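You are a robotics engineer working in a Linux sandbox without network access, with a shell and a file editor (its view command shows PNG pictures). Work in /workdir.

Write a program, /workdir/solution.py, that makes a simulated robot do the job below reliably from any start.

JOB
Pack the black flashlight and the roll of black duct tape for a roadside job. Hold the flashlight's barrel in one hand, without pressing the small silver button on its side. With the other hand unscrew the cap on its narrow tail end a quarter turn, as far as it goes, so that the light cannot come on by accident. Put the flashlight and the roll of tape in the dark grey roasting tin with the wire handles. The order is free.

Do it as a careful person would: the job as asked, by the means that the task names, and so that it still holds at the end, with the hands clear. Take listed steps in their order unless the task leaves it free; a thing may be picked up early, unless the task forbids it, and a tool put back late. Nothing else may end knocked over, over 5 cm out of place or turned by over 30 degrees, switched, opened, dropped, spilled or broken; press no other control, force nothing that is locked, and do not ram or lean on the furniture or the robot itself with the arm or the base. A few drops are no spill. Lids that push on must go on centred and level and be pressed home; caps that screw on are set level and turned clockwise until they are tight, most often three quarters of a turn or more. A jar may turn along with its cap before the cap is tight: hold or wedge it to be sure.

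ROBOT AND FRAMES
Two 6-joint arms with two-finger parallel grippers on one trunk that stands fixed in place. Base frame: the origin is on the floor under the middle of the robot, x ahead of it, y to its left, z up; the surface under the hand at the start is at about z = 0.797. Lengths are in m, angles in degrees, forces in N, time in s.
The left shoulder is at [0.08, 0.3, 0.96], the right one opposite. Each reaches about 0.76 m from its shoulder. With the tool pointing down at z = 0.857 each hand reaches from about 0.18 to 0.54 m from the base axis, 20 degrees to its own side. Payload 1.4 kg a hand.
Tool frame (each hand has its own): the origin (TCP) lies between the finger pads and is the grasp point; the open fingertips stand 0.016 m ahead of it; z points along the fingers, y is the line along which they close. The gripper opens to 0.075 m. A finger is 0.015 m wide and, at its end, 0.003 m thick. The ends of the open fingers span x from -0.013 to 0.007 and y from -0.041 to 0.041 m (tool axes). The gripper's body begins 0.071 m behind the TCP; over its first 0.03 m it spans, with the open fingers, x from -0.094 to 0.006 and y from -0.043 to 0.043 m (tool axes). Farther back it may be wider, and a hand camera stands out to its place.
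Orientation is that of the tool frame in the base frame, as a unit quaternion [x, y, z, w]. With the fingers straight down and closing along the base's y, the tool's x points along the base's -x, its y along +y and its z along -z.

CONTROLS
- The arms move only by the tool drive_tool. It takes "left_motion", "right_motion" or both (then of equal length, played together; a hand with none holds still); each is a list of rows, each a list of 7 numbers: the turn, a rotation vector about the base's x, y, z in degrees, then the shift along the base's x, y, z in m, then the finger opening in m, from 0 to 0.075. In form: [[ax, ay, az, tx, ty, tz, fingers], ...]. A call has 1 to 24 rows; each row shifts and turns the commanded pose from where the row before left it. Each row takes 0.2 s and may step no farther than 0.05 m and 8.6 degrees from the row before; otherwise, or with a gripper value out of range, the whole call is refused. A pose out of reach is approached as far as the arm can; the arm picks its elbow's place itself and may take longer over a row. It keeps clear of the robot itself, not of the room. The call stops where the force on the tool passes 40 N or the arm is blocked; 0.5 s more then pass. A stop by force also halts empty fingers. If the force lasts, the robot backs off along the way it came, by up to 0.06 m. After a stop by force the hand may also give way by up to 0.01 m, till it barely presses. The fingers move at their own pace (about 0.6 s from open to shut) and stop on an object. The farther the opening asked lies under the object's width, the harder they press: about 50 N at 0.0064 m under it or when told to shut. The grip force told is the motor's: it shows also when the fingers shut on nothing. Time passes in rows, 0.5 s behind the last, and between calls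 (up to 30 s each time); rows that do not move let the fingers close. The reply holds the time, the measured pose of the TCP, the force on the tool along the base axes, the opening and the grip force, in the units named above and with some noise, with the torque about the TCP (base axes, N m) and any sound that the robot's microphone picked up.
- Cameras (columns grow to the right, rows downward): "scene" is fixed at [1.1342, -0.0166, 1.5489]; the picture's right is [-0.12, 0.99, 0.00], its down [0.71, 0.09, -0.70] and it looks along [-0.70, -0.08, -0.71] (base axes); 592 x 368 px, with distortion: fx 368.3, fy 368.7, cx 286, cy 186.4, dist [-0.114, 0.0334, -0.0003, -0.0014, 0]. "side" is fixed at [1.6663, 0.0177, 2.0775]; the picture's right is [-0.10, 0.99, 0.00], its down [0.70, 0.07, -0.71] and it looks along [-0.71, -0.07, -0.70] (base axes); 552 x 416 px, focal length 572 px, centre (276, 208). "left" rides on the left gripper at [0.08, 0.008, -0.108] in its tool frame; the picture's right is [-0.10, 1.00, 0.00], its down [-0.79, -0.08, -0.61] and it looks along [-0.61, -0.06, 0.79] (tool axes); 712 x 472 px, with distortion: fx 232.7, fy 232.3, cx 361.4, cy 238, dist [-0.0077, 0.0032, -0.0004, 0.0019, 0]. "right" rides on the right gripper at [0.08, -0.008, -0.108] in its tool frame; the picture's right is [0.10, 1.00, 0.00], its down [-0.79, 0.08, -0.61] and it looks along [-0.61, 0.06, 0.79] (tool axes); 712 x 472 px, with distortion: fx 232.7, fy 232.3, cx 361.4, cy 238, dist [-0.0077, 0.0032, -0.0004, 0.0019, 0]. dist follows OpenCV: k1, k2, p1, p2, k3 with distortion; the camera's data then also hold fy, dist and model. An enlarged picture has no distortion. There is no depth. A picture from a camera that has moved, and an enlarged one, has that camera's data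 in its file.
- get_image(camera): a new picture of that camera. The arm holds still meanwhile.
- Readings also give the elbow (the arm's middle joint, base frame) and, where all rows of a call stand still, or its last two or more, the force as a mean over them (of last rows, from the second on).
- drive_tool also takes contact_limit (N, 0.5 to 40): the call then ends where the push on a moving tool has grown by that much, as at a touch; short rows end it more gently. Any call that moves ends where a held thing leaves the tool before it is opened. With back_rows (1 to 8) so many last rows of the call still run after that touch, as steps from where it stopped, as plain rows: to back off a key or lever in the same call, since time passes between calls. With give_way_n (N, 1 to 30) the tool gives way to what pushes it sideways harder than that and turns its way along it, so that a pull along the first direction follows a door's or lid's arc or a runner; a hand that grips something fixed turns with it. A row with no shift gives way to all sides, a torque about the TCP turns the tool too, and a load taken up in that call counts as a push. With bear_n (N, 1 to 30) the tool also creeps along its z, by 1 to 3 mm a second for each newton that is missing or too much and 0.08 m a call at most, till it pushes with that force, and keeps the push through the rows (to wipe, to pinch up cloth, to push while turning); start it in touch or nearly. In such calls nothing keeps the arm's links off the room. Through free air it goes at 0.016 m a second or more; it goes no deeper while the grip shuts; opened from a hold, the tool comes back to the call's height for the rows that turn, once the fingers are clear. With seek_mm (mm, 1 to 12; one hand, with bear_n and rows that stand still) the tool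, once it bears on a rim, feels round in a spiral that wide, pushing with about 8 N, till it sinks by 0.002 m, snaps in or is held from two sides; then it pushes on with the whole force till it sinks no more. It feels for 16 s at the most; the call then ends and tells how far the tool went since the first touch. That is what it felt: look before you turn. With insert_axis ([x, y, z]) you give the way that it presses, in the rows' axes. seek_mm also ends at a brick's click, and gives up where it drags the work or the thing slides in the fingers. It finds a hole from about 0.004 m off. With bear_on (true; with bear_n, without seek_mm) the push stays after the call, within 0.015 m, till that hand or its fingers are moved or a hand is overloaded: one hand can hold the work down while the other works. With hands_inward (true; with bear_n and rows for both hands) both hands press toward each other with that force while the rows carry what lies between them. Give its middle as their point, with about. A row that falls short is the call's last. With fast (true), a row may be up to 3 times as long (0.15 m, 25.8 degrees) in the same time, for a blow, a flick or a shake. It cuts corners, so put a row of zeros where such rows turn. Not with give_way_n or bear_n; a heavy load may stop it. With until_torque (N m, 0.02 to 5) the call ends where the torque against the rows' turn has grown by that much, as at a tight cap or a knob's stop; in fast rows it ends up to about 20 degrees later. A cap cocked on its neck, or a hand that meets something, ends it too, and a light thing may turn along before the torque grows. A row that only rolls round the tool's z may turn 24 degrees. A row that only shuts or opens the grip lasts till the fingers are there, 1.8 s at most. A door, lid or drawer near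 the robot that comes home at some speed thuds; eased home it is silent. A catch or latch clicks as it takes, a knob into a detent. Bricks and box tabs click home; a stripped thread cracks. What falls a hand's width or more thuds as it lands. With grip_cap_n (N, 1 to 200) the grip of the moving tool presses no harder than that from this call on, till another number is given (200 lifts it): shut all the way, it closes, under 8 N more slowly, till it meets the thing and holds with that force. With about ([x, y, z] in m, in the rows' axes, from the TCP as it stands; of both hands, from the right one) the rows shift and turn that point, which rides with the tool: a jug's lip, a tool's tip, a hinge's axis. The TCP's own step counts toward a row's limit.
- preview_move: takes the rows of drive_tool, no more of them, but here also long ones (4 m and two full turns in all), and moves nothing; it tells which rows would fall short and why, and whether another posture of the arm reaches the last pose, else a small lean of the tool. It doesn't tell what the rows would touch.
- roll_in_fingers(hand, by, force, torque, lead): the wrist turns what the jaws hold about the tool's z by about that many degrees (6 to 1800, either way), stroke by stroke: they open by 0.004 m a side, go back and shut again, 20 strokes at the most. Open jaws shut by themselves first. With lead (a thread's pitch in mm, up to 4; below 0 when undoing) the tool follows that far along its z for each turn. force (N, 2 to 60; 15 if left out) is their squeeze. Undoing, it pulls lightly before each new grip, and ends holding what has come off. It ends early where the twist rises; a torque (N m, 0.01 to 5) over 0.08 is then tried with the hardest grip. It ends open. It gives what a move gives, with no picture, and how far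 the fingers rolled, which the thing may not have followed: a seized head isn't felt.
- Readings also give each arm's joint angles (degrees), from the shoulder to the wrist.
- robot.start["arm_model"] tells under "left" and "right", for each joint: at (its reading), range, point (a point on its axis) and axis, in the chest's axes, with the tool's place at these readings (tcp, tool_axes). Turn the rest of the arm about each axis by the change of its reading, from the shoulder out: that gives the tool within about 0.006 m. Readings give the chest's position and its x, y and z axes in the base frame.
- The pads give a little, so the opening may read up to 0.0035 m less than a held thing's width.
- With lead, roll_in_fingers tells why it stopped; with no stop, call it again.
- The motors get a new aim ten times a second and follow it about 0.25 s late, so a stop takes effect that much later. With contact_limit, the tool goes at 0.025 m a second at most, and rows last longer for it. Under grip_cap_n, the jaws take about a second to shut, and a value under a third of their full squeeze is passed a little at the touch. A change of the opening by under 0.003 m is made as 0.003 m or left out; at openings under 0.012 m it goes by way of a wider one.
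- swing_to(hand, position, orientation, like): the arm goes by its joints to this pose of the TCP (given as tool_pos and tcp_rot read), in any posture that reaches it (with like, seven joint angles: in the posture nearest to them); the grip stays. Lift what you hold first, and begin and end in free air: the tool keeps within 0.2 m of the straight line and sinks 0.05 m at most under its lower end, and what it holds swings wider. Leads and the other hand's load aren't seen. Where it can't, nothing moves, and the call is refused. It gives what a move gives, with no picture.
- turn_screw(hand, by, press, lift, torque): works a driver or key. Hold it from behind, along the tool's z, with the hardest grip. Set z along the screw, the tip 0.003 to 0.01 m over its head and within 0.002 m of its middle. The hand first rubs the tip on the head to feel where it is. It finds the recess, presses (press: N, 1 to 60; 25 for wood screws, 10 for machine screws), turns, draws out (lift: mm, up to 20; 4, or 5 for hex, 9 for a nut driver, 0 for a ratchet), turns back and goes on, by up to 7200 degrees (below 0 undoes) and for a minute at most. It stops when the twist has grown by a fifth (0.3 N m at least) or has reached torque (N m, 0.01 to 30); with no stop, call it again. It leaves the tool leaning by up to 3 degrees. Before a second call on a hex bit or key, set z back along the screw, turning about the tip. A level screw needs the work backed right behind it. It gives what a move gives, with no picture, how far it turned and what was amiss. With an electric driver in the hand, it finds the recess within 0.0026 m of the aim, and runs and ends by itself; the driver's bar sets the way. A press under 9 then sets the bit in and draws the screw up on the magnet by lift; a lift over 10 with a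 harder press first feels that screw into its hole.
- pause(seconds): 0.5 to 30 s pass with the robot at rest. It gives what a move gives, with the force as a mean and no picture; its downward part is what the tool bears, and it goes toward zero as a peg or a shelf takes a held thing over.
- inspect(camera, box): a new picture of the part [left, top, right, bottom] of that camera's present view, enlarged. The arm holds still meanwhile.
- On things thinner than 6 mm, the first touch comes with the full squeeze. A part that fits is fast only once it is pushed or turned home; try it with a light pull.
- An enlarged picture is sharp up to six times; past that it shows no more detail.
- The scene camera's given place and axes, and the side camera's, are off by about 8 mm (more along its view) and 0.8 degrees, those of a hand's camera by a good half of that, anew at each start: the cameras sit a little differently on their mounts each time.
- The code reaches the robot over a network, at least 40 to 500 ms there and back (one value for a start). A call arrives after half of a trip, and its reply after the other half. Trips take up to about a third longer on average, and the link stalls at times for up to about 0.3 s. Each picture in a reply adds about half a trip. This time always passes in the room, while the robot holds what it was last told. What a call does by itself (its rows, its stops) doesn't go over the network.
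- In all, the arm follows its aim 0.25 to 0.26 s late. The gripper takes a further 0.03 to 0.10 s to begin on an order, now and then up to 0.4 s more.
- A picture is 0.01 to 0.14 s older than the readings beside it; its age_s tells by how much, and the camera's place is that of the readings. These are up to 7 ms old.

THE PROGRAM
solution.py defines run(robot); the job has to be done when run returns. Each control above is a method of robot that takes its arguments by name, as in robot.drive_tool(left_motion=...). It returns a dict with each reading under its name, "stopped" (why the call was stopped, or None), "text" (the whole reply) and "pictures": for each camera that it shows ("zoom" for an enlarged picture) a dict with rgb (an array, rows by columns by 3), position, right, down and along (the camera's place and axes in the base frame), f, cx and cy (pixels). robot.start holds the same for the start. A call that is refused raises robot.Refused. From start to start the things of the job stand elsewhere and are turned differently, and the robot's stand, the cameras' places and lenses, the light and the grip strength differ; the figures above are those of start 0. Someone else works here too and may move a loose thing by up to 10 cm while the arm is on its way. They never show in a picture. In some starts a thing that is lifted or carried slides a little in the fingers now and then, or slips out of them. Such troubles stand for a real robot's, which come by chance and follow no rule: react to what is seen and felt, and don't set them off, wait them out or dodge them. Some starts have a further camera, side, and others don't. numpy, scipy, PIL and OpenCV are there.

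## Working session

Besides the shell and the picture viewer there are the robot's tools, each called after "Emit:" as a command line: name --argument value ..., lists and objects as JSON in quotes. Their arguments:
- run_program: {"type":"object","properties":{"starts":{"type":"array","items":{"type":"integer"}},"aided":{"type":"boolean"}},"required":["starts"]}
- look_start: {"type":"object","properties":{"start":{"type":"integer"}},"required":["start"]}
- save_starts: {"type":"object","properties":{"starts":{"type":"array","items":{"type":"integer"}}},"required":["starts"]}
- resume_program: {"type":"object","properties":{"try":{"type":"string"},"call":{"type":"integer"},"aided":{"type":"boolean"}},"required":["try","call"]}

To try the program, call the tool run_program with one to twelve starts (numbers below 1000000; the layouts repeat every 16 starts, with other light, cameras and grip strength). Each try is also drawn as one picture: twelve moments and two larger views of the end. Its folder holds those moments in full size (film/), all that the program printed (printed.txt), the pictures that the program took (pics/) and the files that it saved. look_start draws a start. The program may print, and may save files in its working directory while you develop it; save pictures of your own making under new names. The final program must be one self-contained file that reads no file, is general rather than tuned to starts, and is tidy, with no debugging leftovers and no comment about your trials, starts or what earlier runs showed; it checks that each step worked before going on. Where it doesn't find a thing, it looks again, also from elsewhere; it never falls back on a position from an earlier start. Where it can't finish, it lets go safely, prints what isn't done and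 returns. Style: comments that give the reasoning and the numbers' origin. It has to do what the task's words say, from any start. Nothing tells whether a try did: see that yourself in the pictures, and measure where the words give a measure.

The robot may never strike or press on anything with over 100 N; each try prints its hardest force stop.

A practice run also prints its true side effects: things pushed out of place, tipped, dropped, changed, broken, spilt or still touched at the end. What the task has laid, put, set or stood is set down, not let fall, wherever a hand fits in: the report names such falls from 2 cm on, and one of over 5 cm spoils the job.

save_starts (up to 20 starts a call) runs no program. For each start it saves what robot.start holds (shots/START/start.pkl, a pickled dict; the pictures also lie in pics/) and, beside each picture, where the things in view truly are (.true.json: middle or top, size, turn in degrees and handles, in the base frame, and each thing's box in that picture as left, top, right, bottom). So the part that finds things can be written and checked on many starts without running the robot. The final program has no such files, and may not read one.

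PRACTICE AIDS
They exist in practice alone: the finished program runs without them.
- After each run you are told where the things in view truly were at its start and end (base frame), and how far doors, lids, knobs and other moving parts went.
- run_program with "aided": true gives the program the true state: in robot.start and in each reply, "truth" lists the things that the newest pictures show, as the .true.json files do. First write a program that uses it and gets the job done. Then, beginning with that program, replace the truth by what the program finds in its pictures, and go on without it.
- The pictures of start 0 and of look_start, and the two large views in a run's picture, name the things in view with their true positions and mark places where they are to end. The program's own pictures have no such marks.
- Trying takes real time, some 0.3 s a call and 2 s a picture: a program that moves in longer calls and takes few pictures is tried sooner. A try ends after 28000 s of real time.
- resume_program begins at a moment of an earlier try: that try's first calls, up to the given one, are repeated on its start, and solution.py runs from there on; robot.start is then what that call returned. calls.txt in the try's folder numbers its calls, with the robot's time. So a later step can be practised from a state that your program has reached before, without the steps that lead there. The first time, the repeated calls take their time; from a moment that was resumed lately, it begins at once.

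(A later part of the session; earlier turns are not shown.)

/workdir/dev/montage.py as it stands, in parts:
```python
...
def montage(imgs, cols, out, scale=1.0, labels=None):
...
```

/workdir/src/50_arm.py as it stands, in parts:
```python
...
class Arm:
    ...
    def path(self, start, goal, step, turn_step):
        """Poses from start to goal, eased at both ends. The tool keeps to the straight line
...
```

```bash
cd /workdir; ls; ls src dev runs; cat src/10_geometry.py
```

```text
__pycache__
dev
pics
runs
shots
solution.py
src
start0
view
dev:
build.sh
c1.py
cam.py
e1.py
e2.py
e3.py
exp_head.py
kin.py
m.py
meas.py
meas2.py
meas3.py
mk.sh
montage.py
proxy.py
top.py

runs:
002_start0
003_start12
004_start12
005_start10
006_start10
007_start10
008_start16
008_start17
008_start19
008_start20
008_start25
008_start28
008_start29
008_start30

src:
10_geometry.py
50_arm.py
import cv2
import numpy as np
from scipy.spatial.transform import Rotation

X, Y, Z = np.eye(3)


# ---------------------------------------------------------------- geometry

def unit(v):
    v = np.asarray(v, float)
    return v / np.linalg.norm(v, axis=-1, keepdims=True)


def turn(axis, degrees):
    return Rotation.from_rotvec(unit(axis) * np.radians(degrees)).as_matrix()


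def rotvec(R):
    """The turn R as a rotation vector in degrees."""
    return np.degrees(Rotation.from_matrix(R).as_rotvec())


def heading(v):
    return np.degrees(np.arctan2(v[1], v[0]))


def level(degrees):
    """The level unit vector with this heading."""
    return np.array([np.cos(np.radians(degrees)), np.sin(np.radians(degrees)), 0.0])


def wrap(degrees):
    return (degrees + 180.0) % 360.0 - 180.0


class Pose:
    """A frame: origin p and axes (the columns of R) in its parent frame."""

    def __init__(self, p=(0.0, 0.0, 0.0), R=np.eye(3)):
        self.p, self.R = np.array(p, float), np.array(R, float)

    def __matmul__(self, other):
        return Pose(self.p + self.R @ other.p, self.R @ other.R)

    def __call__(self, points):
        return np.asarray(points, float) @ self.R.T + self.p

    def inv(self):
        return Pose(-self.R.T @ self.p, self.R.T)

    def shifted(self, by):
        return Pose(self.p + by, self.R)

    def turned(self, axis, degrees, about=None):
        """Turned about an axis of the parent frame through `about` (or the origin p)."""
        about = self.p if about is None else about
        T = turn(axis, degrees)
        return Pose(about + T @ (self.p - about), T @ self.R)

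    def nudged(self, d):
        """Shifted by d[:3] and turned by d[3:] (radians), both in its own axes."""
        return self @ Pose(d[:3], cv2.Rodrigues(np.asarray(d[3:], float))[0])


def lying(p, yaw):
    return Pose(p, turn(Z, yaw))


def tool_axes(azimuth, tilt=0.0, roll=0.0):
    """Fingers down and then raised by `tilt` toward `azimuth`; with no roll they close
    level and the hand's camera trails behind them."""
    return turn(Z, azimuth) @ turn(Y, -tilt) @ np.diag([-1.0, 1.0, -1.0]) @ turn(Z, roll)


# -------------------------------------------------------------- kinematics

class Kinematics:
    """Closed-form model of one arm; its lengths are taken from robot.start["arm_model"].

    The joints are: turret, shoulder, elbow, wrist pitch, wrist yaw, roll. The first four
    keep the wrist centre (where the last two axes cross) in one upright plane."""

    def __init__(self, model, chest):
        point, at = np.array(model["point"]) + chest, model["at"]
        axes = np.array(model["tool_axes"]).T
        along = unit(axes[:, 2])
        fore = point[4] - point[3]
        wrist = point[6] + along * ((point[5] - point[6]) @ along)
        self.base = np.append(point[0][:2], 0.0)
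        self.shoulder = np.array([np.linalg.norm((point[1] - point[0])[:2]), point[1][2]])
        self.upper, self.fore = np.linalg.norm(point[3] - point[1]), np.linalg.norm(fore)
        self.straight = at[1] + at[3] - np.degrees(np.arctan2(np.hypot(*fore[:2]), fore[2]))
        self.link = np.linalg.norm(wrist - point[4])
        self.tcp = axes.T @ (np.array(model["tcp"]) + chest - wrist)
        self.limits = np.array(model["range"])[[0, 1, 3, 4, 5, 6]]
        self.mirror = -np.sign(model["axis"][0][2])

    def joints(self, pose):
        """Joint angles for a tool pose, and the length the arm has to spare (m)."""
        wrist = pose.p - pose.R @ self.tcp
        turret = heading(wrist - self.base)
        ahead, left = level(turret), level(turret + 90.0)
        z = pose.R[:, 2]
        pitch = np.arctan2(z @ ahead, z[2]) % (2 * np.pi)
        yaw = np.degrees(np.arcsin(np.clip(z @ left, -1.0, 1.0)))
        x0 = ahead * np.cos(pitch) - Z * np.sin(pitch)
        roll = np.degrees(np.arctan2(-pose.R[:, 1] @ x0, pose.R[:, 0] @ x0))
        r = (wrist - self.base) @ ahead - self.shoulder[0] - self.link * np.sin(pitch)
        h = wrist[2] - self.shoulder[1] - self.link * np.cos(pitch)
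        span = np.hypot(r, h)
        bend = np.arccos(np.clip((span ** 2 - self.upper ** 2 - self.fore ** 2)
                                 / (2 * self.upper * self.fore), -1.0, 1.0))
        shoulder = np.degrees(np.arctan2(r, h) - np.arctan2(
            self.fore * np.sin(bend), self.upper + self.fore * np.cos(bend)))
        elbow = np.degrees(bend) + self.straight
        q = [-self.mirror * turret, shoulder, elbow, np.degrees(pitch) - shoulder - elbow,
             90.0 + self.mirror * yaw, -self.mirror * roll]
        return np.array(q), self.upper + self.fore - span

    def chain(self, q):
        """The tool's pose at these joint angles, and the places of the joints."""
        turret = -self.mirror * q[0]
        ahead = level(turret)
        angles = np.radians([q[1], q[1] + q[2] - self.straight, q[1] + q[2] + q[3]])
        places = [self.base + ahead * self.shoulder[0] + Z * self.shoulder[1]]
        for angle, length in zip(angles, (self.upper, self.fore, self.link)):
            places.append(places[-1] + length * (ahead * np.sin(angle) + Z * np.cos(angle)))
        R = (turn(Z, turret) @ turn(Y, np.degrees(angles[2]))
             @ turn(X, -self.mirror * (q[4] - 90.0)) @ turn(Z, -self.mirror * q[5]))
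        return Pose(places[-1] + R @ self.tcp, R), np.array(places)

    def slack(self, pose):
        """How far a pose is inside the arm's limits, in degrees (below 0: out of reach).
        A millimetre of spare length counts as half a degree."""
        q, spare = self.joints(pose)
        return min((q - self.limits[:, 0]).min(), (self.limits[:, 1] - q).min(), spare * 500.0)
```

```bash
cd /workdir; cat src/50_arm.py; cat dev/proxy.py; cat dev/mk.sh; cat dev/c1.py; cat dev/cam.py dev/montage.py dev/m.py
```

```text
# -------------------------------------------------------------------- arms

class Arm:
    """One arm. The joints are soft, so every move is reckoned from where the tool is read
    to be: what the arm sagged or trailed before is then carried along as a correction."""

    def __init__(self, link, side):
        self.link, self.side = link, side
        start = link.robot.start
        self.kin = Kinematics(start["arm_model"][side], np.array(start["chest position"]))
        self.outward = np.sign(self.kin.base[1])
        self.opening = OPEN

    @property
    def pose(self):
        read = self.link.reading
        return Pose(read[self.side + "_tool_pos"],
                    Rotation.from_quat(read[self.side + "_tcp_rot"]).as_matrix())

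    @property
    def width(self):
        return self.link.reading[self.side + "_gripper_width"]

    def drive(self, rows, **options):
        """Play rows of (turn, shift). True if they all ran."""
        rows = [[float(v) for v in row] + [float(self.opening)] for row in rows]
        for i in range(0, len(rows), 24):
            reply = self.link.drive(**{self.side + "_motion": rows[i:i + 24]}, **options)
            if reply["stopped"] or "out of reach" in reply["text"]:
                return False
        return True

    def path(self, start, goal, step, turn_step):
        """Poses from start to goal, eased at both ends. The tool keeps to the straight line
        and turns as its joints would, which keeps the wrist inside its range; where the line
        leaves the arm's reach, the joints' own path is taken."""
        q0, q1 = self.kin.joints(start)[0], self.kin.joints(goal)[0]
        off0, off1 = (rotvec(pose.R @ self.kin.chain(q)[0].R.T) for pose, q in ((start, q0), (goal, q1)))
        count = max(np.linalg.norm(goal.p - start.p) / step,
                    np.linalg.norm(rotvec(goal.R @ start.R.T)) / turn_step)
        count = int(np.ceil(count)) + 2 * (count > 1.0) or 1
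        for straight in (True, False):
            while True:
                pace = np.minimum(np.minimum(np.arange(1, count + 1), np.arange(count, 0, -1)), 2.5)
                poses = [start]
                for t in np.cumsum(pace)[:-1] / pace.sum():
                    pose = self.kin.chain(q0 + t * (q1 - q0))[0]
                    poses.append(Pose(start.p + t * (goal.p - start.p), pose.R) if straight else pose)
                poses.append(goal)
                rows = np.array(steps(poses))
                if (np.linalg.norm(rows[:, :3], axis=1).max() <= 8.4
                        and np.linalg.norm(rows[:, 3:], axis=1).max() <= 0.048):
                    break
                count += 1
            floor = min(1.0, self.kin.slack(start), self.kin.slack(goal)) - 0.01
            if all(self.kin.slack(pose) >= floor for pose in poses):
                break
        return poses

    def move(self, goal, step=0.035, turn_step=7.0, **options):
        return self.drive(steps(self.path(self.pose, goal, step, turn_step)), **options)

    def settle(self, goal, within=0.0015, tries=3):
        """Take out what friction and sag have left of the way to goal."""
        for _ in range(tries):
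            miss, twist = goal.p - self.pose.p, rotvec(goal.R @ self.pose.R.T)
            if np.linalg.norm(miss) < within and np.linalg.norm(twist) < 1.2:
                break
            self.drive([np.r_[np.clip(0.8 * twist, -4, 4), np.clip(0.8 * miss, -0.02, 0.02)]])

    def fingers(self, opening, force=None):
        self.opening = opening
        self.drive([np.zeros(6)], **({} if force is None else {"grip_cap_n": force}))


def steps(poses):
    return [np.r_[rotvec(b.R @ a.R.T), b.p - a.p] for a, b in zip(poses, poses[1:])]


class Link:
    """The robot, with its newest readings."""

    def __init__(self, robot):
        self.robot, self.reading = robot, robot.start

    def drive(self, **arguments):
        self.reading = self.robot.drive_tool(**arguments)
        return self.reading


# ======== development only ========
import pickle as _pk, time as _tm
np.set_printoptions(precision=4,suppress=True,linewidth=200)
class Proxy:
    def __init__(s,robot,verbose=True):
        s._r=robot; s.start=robot.start; s.Refused=robot.Refused; s.log=[]; s.read=robot.start; s.tag=''; s.verbose=verbose; s.n=0
        s.truth={t['name']:t for t in robot.start.get('truth',[])}
        s.start0={k:v for k,v in robot.start.items() if k not in('text',)}
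    def __getattr__(s,name):
        def call(**k):
            r=getattr(s._r,name)(**k)
            if name!='preview_move': s.n+=1
            for t in r.get('truth',[]): s.truth[t['name']]=t
            if 'left_tool_pos' in r: s.read=r
            rd={a:b for a,b in s.read.items() if a not in('pictures','truth','text','arm_model')}
            if r.get('pictures'):
                s.log.append(dict(n=s.n,tag=s.tag,cam=k.get('camera'),box=k.get('box'),pic=list(r['pictures'].values())[0],truth=dict(s.truth),read=rd))
            elif s.verbose and 'left_tool_pos' in r:
                extra=[l for l in r['text'].splitlines() if not l.startswith(('time','left_','right_','chest','left joints','right joints'))]
                for h in('left','right'):
                    m=k.get(h+'_motion')
                    if m is None and k.get('hand')!=h: continue
                    t=np.sum(m,0) if m else np.zeros(7); o={a:b for a,b in k.items() if not a.endswith('_motion')}
                    print(f"#{s.n} {r['time']:.0f}s {h[0].upper()} {len(m or [])}x d{(t[3:6]*1000).round(1)} r{t[:3].round(0)} ->",np.array(r[h+'_tool_pos']),'q',np.array(r[h+'_joint angles'])[[0,1,3,4,5,6]].round(0),'F',np.array(r[h+'_wrist_force']).round(0),'T',r[h+'_ft_torque'],'w',r[h+'_gripper_width'],round(r[h+'_finger_force']),o or '',extra or '')
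            return r
        return call
    def save(s): _pk.dump(dict(start=s.start0,log=s.log),open('log.pkl','wb'))
#!/bin/bash
# mk.sh tail.py : the sources, the logging proxy and an experiment
cd /workdir; cat src/*.py dev/proxy.py "$1" > solution.py; python3 -m py_compile solution.py
OPEN=0.075
def run(robot):
    r=Proxy(robot); link=Link(r); L,R=Arm(link,'left'),Arm(link,'right'); T=r.truth
    try:
        for a in(L,R):
            a.move(Pose(a.pose.p+[0,0,0.06],tool_axes(0,10)))
            a.move(Pose([0.33,a.outward*0.56,0.99],tool_axes(a.outward*45,15)))
        r.tag='parked'; sp=r.get_image(camera='scene')['pictures']['scene']
        def zoom(tag,P,half):
            v=np.array(P)-sp['position']; d=v@sp['along']; xy=np.array([v@sp['right'],v@sp['down']])/d; xy*=1+sp['dist'][0]*(xy@xy); c=xy*sp['f']+[sp['cx'],sp['cy']]; e=half*sp['f']/d
            r.tag=tag; r.inspect(camera='scene',box=[int(max(0,c[0]-e*1.4)),int(max(0,c[1]-e)),int(min(592,c[0]+e*1.4)),int(min(368,c[1]+e))])
        f,t,n=(np.array(T[k]['centre']) for k in('flashlight','duct tape roll','roasting tin'))
        zoom('zf',f,0.1); zoom('zt',t,0.09); zoom('zn',n,0.19)
        for a in(L,R):
            r.tag='fingers'; r.inspect(camera=a.side,box=[250,175,470,321])
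        p=f-0.02*level(-45)
        L.move(Pose([p[0],p[1],0.90],tool_axes(-45,10))); r.tag='fl_high'; r.get_image(camera='left')
        L.move(Pose([p[0],p[1],0.85],tool_axes(-45,10))); r.tag='fl_low'; r.get_image(camera='left'); r.inspect(camera='left',box=[190,60,530,330])
        L.move(Pose([p[0],p[1],0.91],tool_axes(-45,10)))
        az=heading(t-L.kin.base); u=level(az); L.opening=0
        g=t-0.12*u; L.move(Pose([g[0],g[1],0.95],tool_axes(az,45))); r.tag='tape_high'; r.get_image(camera='left')
        d=np.linalg.norm((t-L.kin.base)[:2]); g=L.kin.base+u*min(d-0.03,0.705); L.move(Pose([g[0],g[1],0.905],tool_axes(az,58))); r.tag='tape_low'; r.get_image(camera='left')
        L.opening=OPEN
        L.move(Pose([0.5,0.25,0.98],tool_axes(0,30)))
        L.move(Pose([0.33,0.56,0.99],tool_axes(45,15)))
        az=heading(n-R.kin.base)
        R.move(Pose([n[0],n[1],0.94],tool_axes(az,25))); r.tag='tin_high'; r.get_image(camera='right')
        R.move(Pose([n[0],n[1],0.89],tool_axes(az+40,15))); r.tag='tin_low'; r.get_image(camera='right')
        R.move(Pose([n[0],n[1],0.94],tool_axes(az,25)))
        R.move(Pose([0.47,0.08,0.92],tool_axes(43,28))); r.tag='mid'; r.get_image(camera='right')
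    finally: r.save()
import numpy as np, cv2
def project(pic,P):
    v=np.asarray(P,float)-pic['position']
    d=v@pic['along']; x=v@pic['right']/d; y=v@pic['down']/d
    if 'dist' in pic:
        k1,k2,p1,p2,k3=pic['dist']; r2=x*x+y*y; g=1+r2*(k1+r2*(k2+r2*k3))
        x,y=x*g+2*p1*x*y+p2*(r2+2*x*x), y*g+p1*(r2+2*y*y)+2*p2*x*y
    return np.stack([pic['f']*x+pic['cx'],pic.get('fy',pic['f'])*y+pic['cy']],-1)
def sample(pic,P):
    uv=project(pic,P).astype(np.float32)
    return cv2.remap(pic['rgb'],uv[...,0],uv[...,1],cv2.INTER_CUBIC)
import sys, pickle, numpy as np, cv2
def montage(imgs, cols, out, scale=1.0, labels=None):
    h=max(i.shape[0] for i in imgs); w=max(i.shape[1] for i in imgs)
    rows=(len(imgs)+cols-1)//cols
    M=np.zeros((rows*h,cols*w,3),np.uint8)
    for k,i in enumerate(imgs):
        i=np.ascontiguousarray(i).copy()
        if i.ndim==2: i=np.dstack([i]*3)
        if labels: cv2.putText(i,str(labels[k]),(4,18),cv2.FONT_HERSHEY_SIMPLEX,0.6,(255,255,0),2)
        r,c=divmod(k,cols); M[r*h:r*h+i.shape[0],c*w:c*w+i.shape[1]]=i
    if scale!=1: M=cv2.resize(M,None,fx=scale,fy=scale,interpolation=cv2.INTER_AREA if scale<1 else cv2.INTER_CUBIC)
    cv2.imwrite(out,M[:,:,::-1])
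if __name__=='__main__':
    S=[pickle.load(open(f'shots/{i}/start.pkl','rb')) for i in range(16)]
    montage([s['pictures']['scene']['rgb'] for s in S[:8]],3,'view/scene_a.png',labels=range(8))
    montage([s['pictures']['scene']['rgb'] for s in S[8:]],3,'view/scene_b.png',labels=range(8,16))
    montage([s['pictures']['left']['rgb'] for s in S],4,'view/left.png',0.65,labels=range(16))
    montage([s['pictures']['side']['rgb'] for s in S],4,'view/side.png',0.8,labels=range(16))
import sys, cv2
sys.path.insert(0,'/workdir/dev')
from montage import montage
# usage: m.py out cols scale files...
out,cols,scale=sys.argv[1],int(sys.argv[2]),float(sys.argv[3]); fs=sys.argv[4:]
import os
montage([cv2.imread(f)[:,:,::-1] for f in fs],cols,'/workdir/view/'+out+'.png',scale,labels=[os.path.basename(f)[:-4] for f in fs])
```

```bash
cd /workdir; cat > dev/data.py <<'E'
import pickle, sys, numpy as np, glob
sys.path.insert(0,'/workdir/dev')
from montage import montage
def load(d): return pickle.load(open(d+'/log.pkl','rb'))
def pick(D,tag,cam=None,zoom=None):
    return [e for e in D['log'] if e['tag']==tag and (cam is None or e['cam']==cam) and (zoom is None or (e['box'] is not None)==zoom)]
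E
python3 - <<'E'
import sys; sys.path.insert(0,'dev')
from data import *
ds=sorted(glob.glob('runs/008_*')); DD=[load(d) for d in ds]
montage([pick(D,'parked')[0]['pic']['rgb'] for D in DD],3,'view/a.png',labels=[d[-2:] for d in ds])
for e in DD[0]['log']: print(e['tag'],e['cam'],e['box'],e['pic']['rgb'].shape,round(e['pic']['f']))
print(DD[0]['log'][0]['truth'])
E
```

```text
parked scene None (368, 592, 3) 345
zf scene [301, 190, 402, 262] (373, 592, 3) 1754
zt scene [250, 276, 357, 352] (373, 592, 3) 1600
zn scene [147, 119, 324, 246] (373, 592, 3) 994
fingers left [250, 175, 470, 321] (475, 712, 3) 751
fingers right [250, 175, 470, 321] (475, 712, 3) 751
fl_high left None (472, 712, 3) 233
fl_low left None (472, 712, 3) 233
fl_low left [190, 60, 530, 330] (475, 712, 3) 406
tape_high left None (472, 712, 3) 233
tape_low left None (472, 712, 3) 233
tin_high right None (472, 712, 3) 233
tin_low right None (472, 712, 3) 233
mid right None (472, 712, 3) 233
{'flashlight': {'name': 'flashlight', 'centre': [0.472, 0.138, 0.814], 'size': [0.037, 0.037, 0.136], 'yaw': 45.0, 'tilt': 87, 'foot_top_z': [0.792, 0.836]}, 'lockout tail cap': {'name': 'lockout tail cap', 'centre': [0.416, 0.194, 0.81], 'moves': 'turns', 'axis': [0.71, -0.71, 0.05], 'pivot': [0.41, 0.2, 0.809], 'now': 0.0, 'shut_open': [0.0, 90.0]}, 'roasting tin': {'name': 'roasting tin', 'centre': [0.485, -0.226, 0.822], 'size': [0.34, 0.2, 0.05], 'yaw': 76.0, 'tilt': 0, 'foot_top_z': [0.797, 0.847], 'handles': [[0.444, -0.388, 0.844], [0.526, -0.064, 0.844]]}, 'duct tape roll': {'name': 'duct tape roll', 'centre': [0.751, 0.114, 0.824], 'size': [0.116, 0.116, 0.049], 'yaw': -76.0, 'tilt': 0, 'foot_top_z': [0.8, 0.849]}, 'flashlight button': {'name': 'flashlight button', 'centre': [0.485, 0.125, 0.831], 'moves':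 'slides', 'axis': [0.04, -0.04, -1.0], 'now': -0.0, 'shut_open': [0.0, 0.002]}, 'near left captive bolt': {'name': 'near left captive bolt', 'centre': [0.742, -0.327, 0.847], 'moves': 'slides', 'axis': [0.0, 0.0, 1.0], 'now': -0.0, 'shut_open': [0.0, 0.01]}, 'steel parts dish': {'name': 'steel parts dish', 'centre': [0.74, 0.36, 0.818], 'size': [0.15, 0.146, 0.042], 'yaw': -90.0, 'tilt': 0, 'foot_top_z': [0.797, 0.839]}, 'port gasket': {'name': 'port gasket', 'centre': [0.797, -0.492, 0.869], 'size': [0.068, 0.05, 0.006], 'yaw': -90.0, 'tilt': 0, 'foot_top_z': [0.866, 0.872]}, 'rail bolt': {'name': 'rail bolt', 'centre': [0.77, -0.447, 0.853], 'size': [0.013, 0.013, 0.026], 'yaw': -90.0, 'tilt': 0, 'foot_top_z': [0.84, 0.865]}, 'trim clip tool': {'name': 'trim clip tool', 'centre': [0.786, -0.052, 0.813], 'size': [0.146, 0.222, 0.03], 'yaw': -90.0, 'tilt': 2, 'foot_top_z': [0.794, 0.832]}, 'universal joint': {'name': 'universal joint', 'centre': [0.805, -0.272, 0.807], 'size': [0.014, 0.014, 0.019], 'yaw': 57.0, 'tilt': 91, 'foot_top_z': [0.8, 0.814]}, 'swivel drive': {'name': 'swivel drive', 'centre': [0.814, -0.286, 0.807], 'moves': 'turns', 'axis': [0.02, -0.01, 1.0], 'pivot': [0.814, -0.278, 0.807], 'now': 0.0, 'shut_open': [-10.0, 115.0]}, 'sponge': {'name': 'sponge', 'centre': [0.71, 0.58, 0.813], 'corners': [[0.759, 0.602, 0.8], [0.671, 0.617, 0.8], [0.661, 0.558, 0.814], [0.749, 0.543, 0.826]], 'top_z': 0.829}, 'pliers handle': {'name': 'pliers handle', 'centre': [0.811, -0.216, 0.805], 'moves': 'turns', 'axis': [0.01, 0.0, 1.0], 'pivot': [0.879, -0.207, 0.804], 'now': -0.0, 'shut_open': [0.0, 22.0]}, 'hose pliers': {'name': 'hose pliers', 'centre': [0.822, -0.198, 0.805], 'size': [0.041, 0.284, 0.012], 'yaw': -90.0, 'tilt': 1, 'foot_top_z': [0.798, 0.812]}, 'near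 third captive bolt': {'name': 'near third captive bolt', 'centre': [0.75, -0.57, 0.842], 'moves': 'slides', 'axis': [0.0, 0.0, 1.0], 'now': -0.0, 'shut_open': [0.0, 0.01]}}
```

View /workdir/view/a.png

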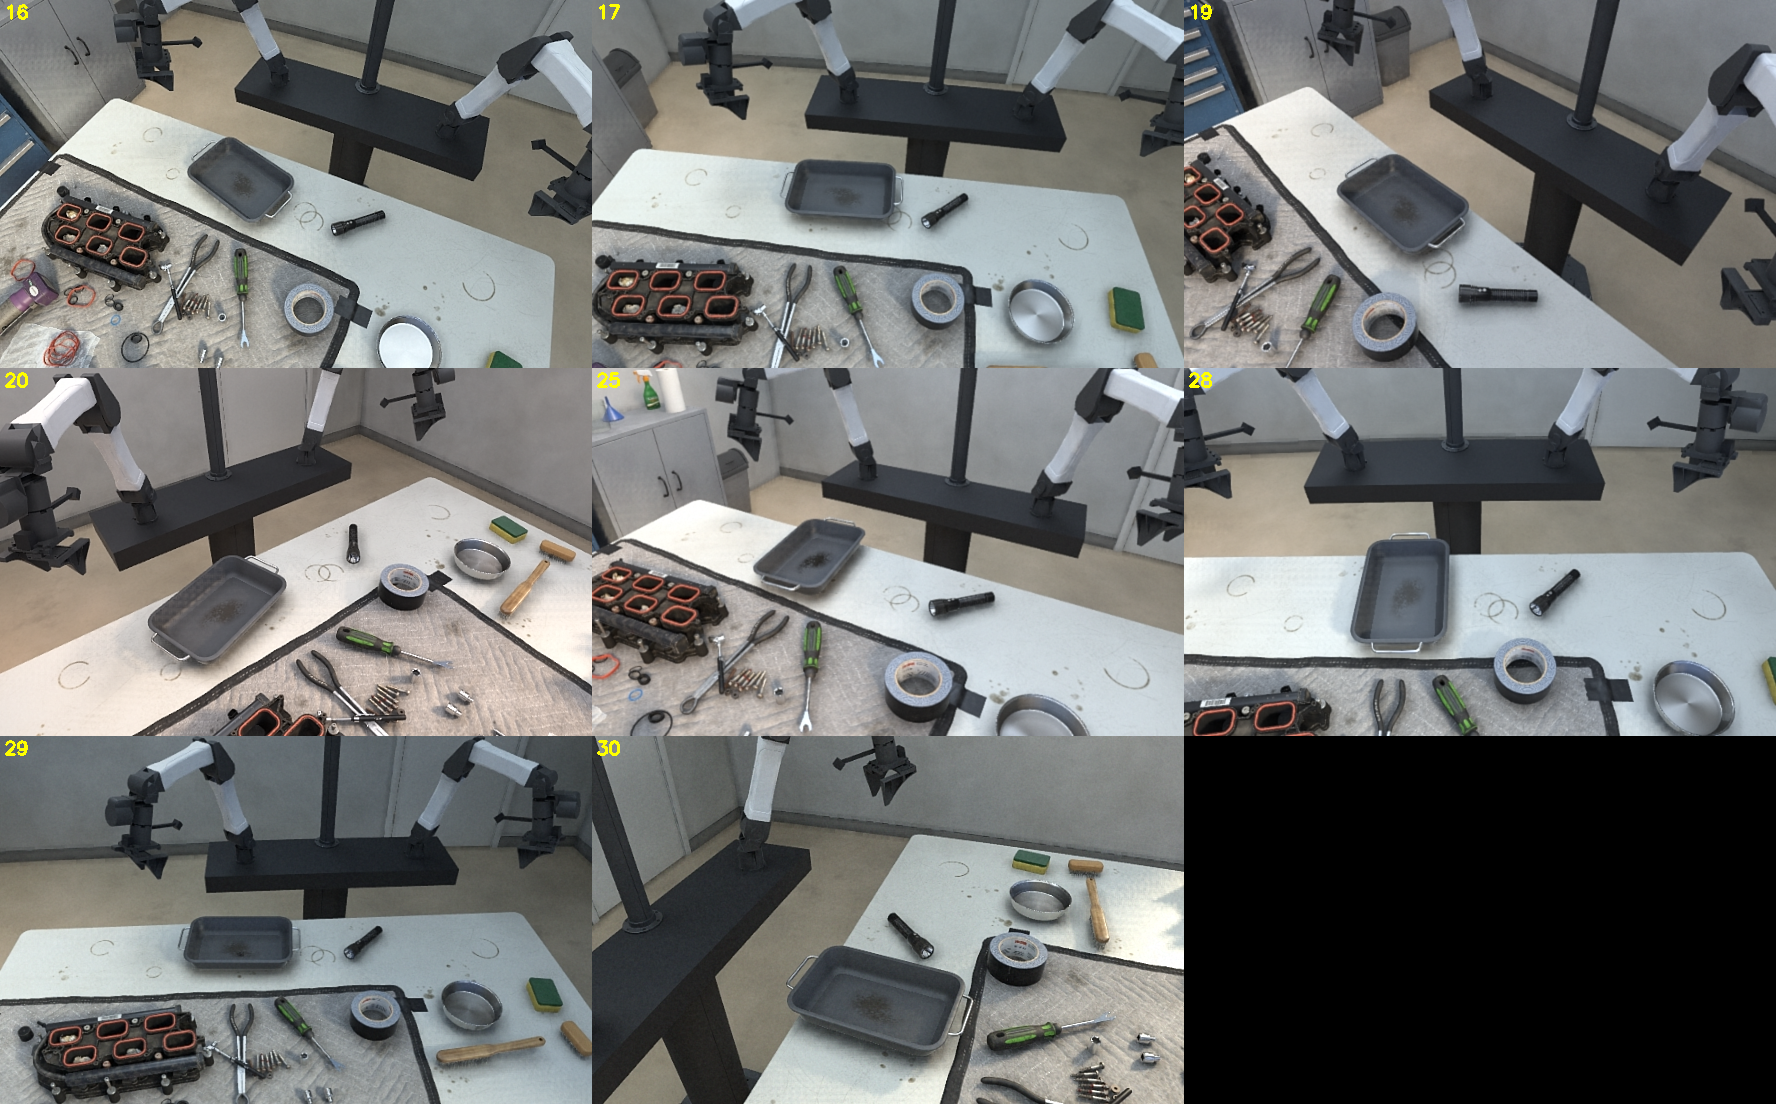

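```bash
cd /workdir; python3 - <<'E'
import sys; sys.path.insert(0,'dev')
from data import *
ds=sorted(glob.glob('runs/008_*')); DD=[load(d) for d in ds]
ims=[]
for D in DD[:8]:
    for t in('zf','zt','zn'): ims.append(pick(D,t)[0]['pic']['rgb'])
montage(ims,6,'view/a.png',0.5)
ims=[];lab=[]
for D in (DD[0],DD[5]):
    for t in('fl_high','fl_low','tape_high','tape_low','tin_high','mid'): ims.append(pick(D,t)[0]['pic']['rgb']); lab.append(t)
montage(ims,3,'view/b.png',0.8,lab)
E
```

```text
(no output)
```

View /workdir/view/a.png

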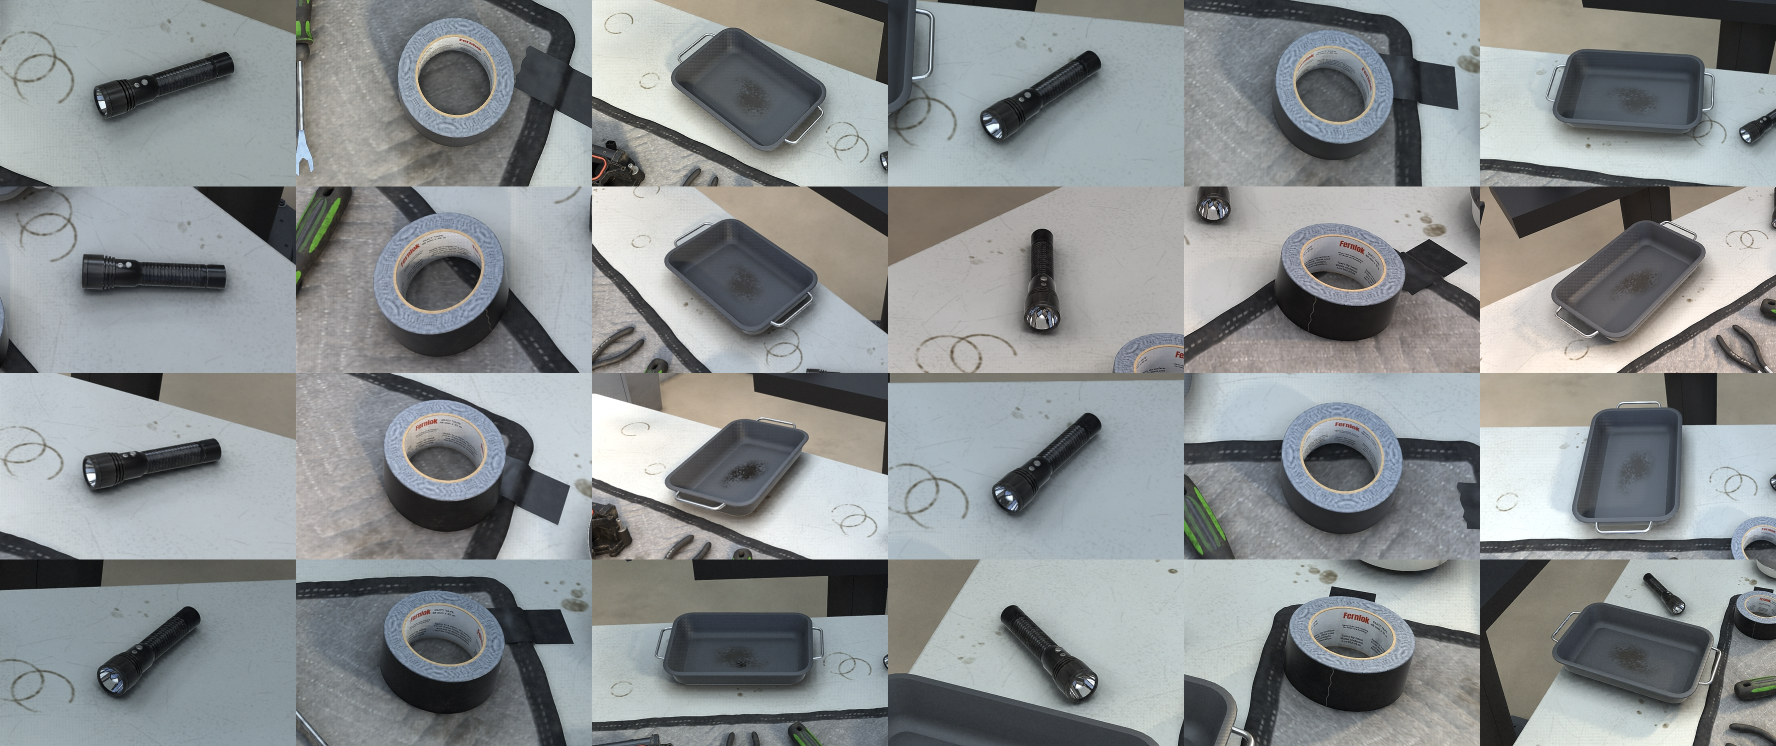

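View /workdir/view/b.png

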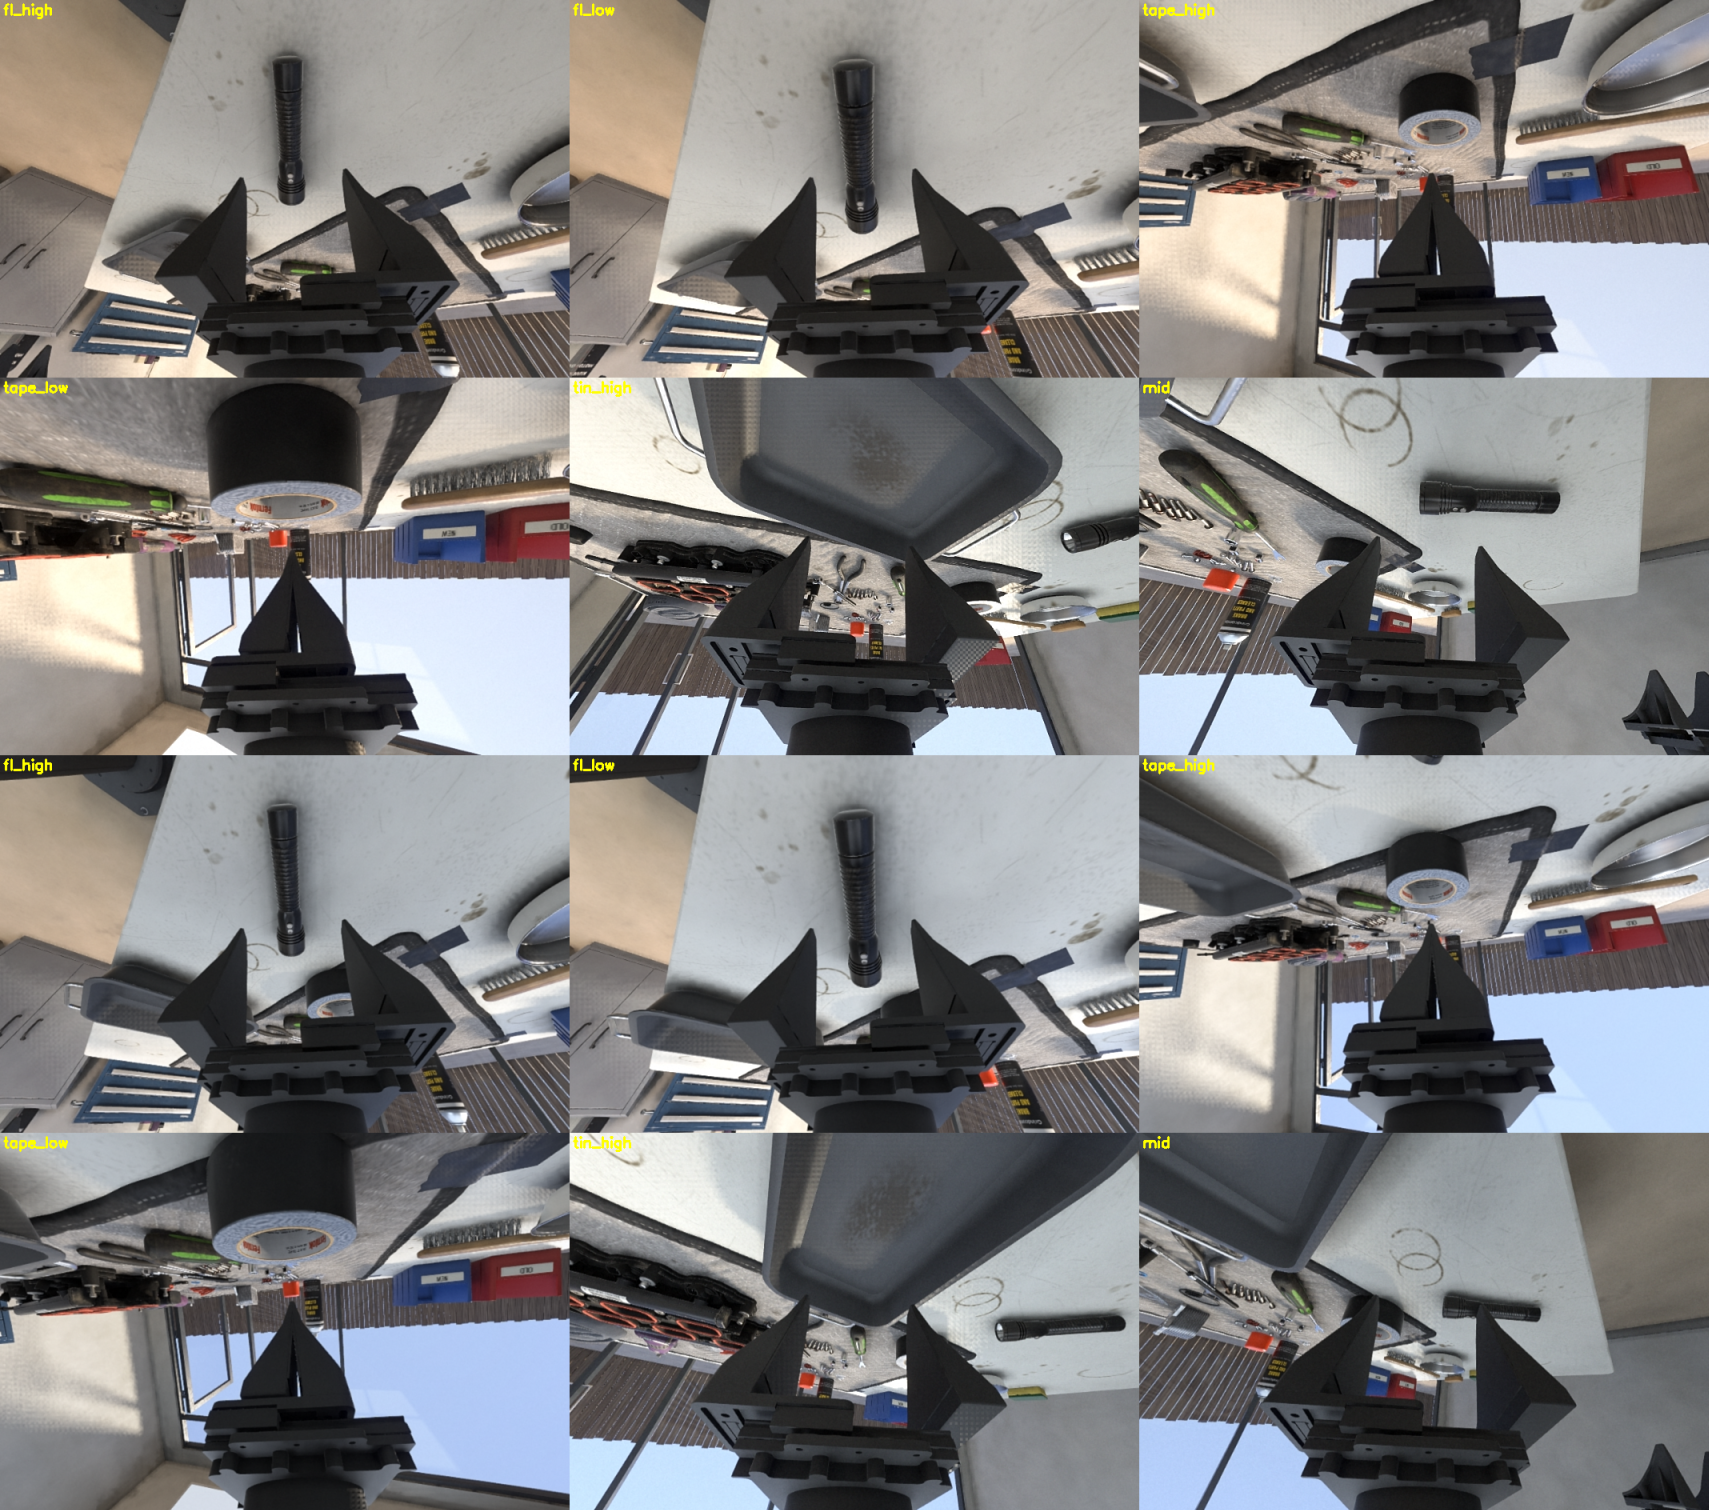

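```bash
cd /workdir; python3 - <<'E'
import sys; sys.path.insert(0,'dev')
from data import *
ds=sorted(glob.glob('runs/008_*')); DD=[load(d) for d in ds]
ims=[]
for D in DD[:6]:
    for e in pick(D,'fingers'): ims.append(e['pic']['rgb'])
montage(ims,4,'view/a.png',0.6)
for d,D in zip(ds,DD):
    a,b=D['log'][0]['truth'],D['log'][-1]['truth']
    print(d,[(k,np.round(np.array(b[k]['centre'])-a[k]['centre'],3).tolist()) for k in a if 'centre' in a[k] and np.linalg.norm(np.array(b[k]['centre'])-a[k]['centre'])>0.002])
E
```

```text
runs/008_start16 [('port gasket', [0.037, 0.154, 0.0])]
runs/008_start17 []
runs/008_start19 []
runs/008_start20 [('port gasket', [0.037, 0.154, 0.0])]
runs/008_start25 [('port gasket', [0.053, 0.05, 0.0])]
runs/008_start28 []
runs/008_start29 [('port gasket', [0.053, 0.05, 0.0])]
runs/008_start30 []
```

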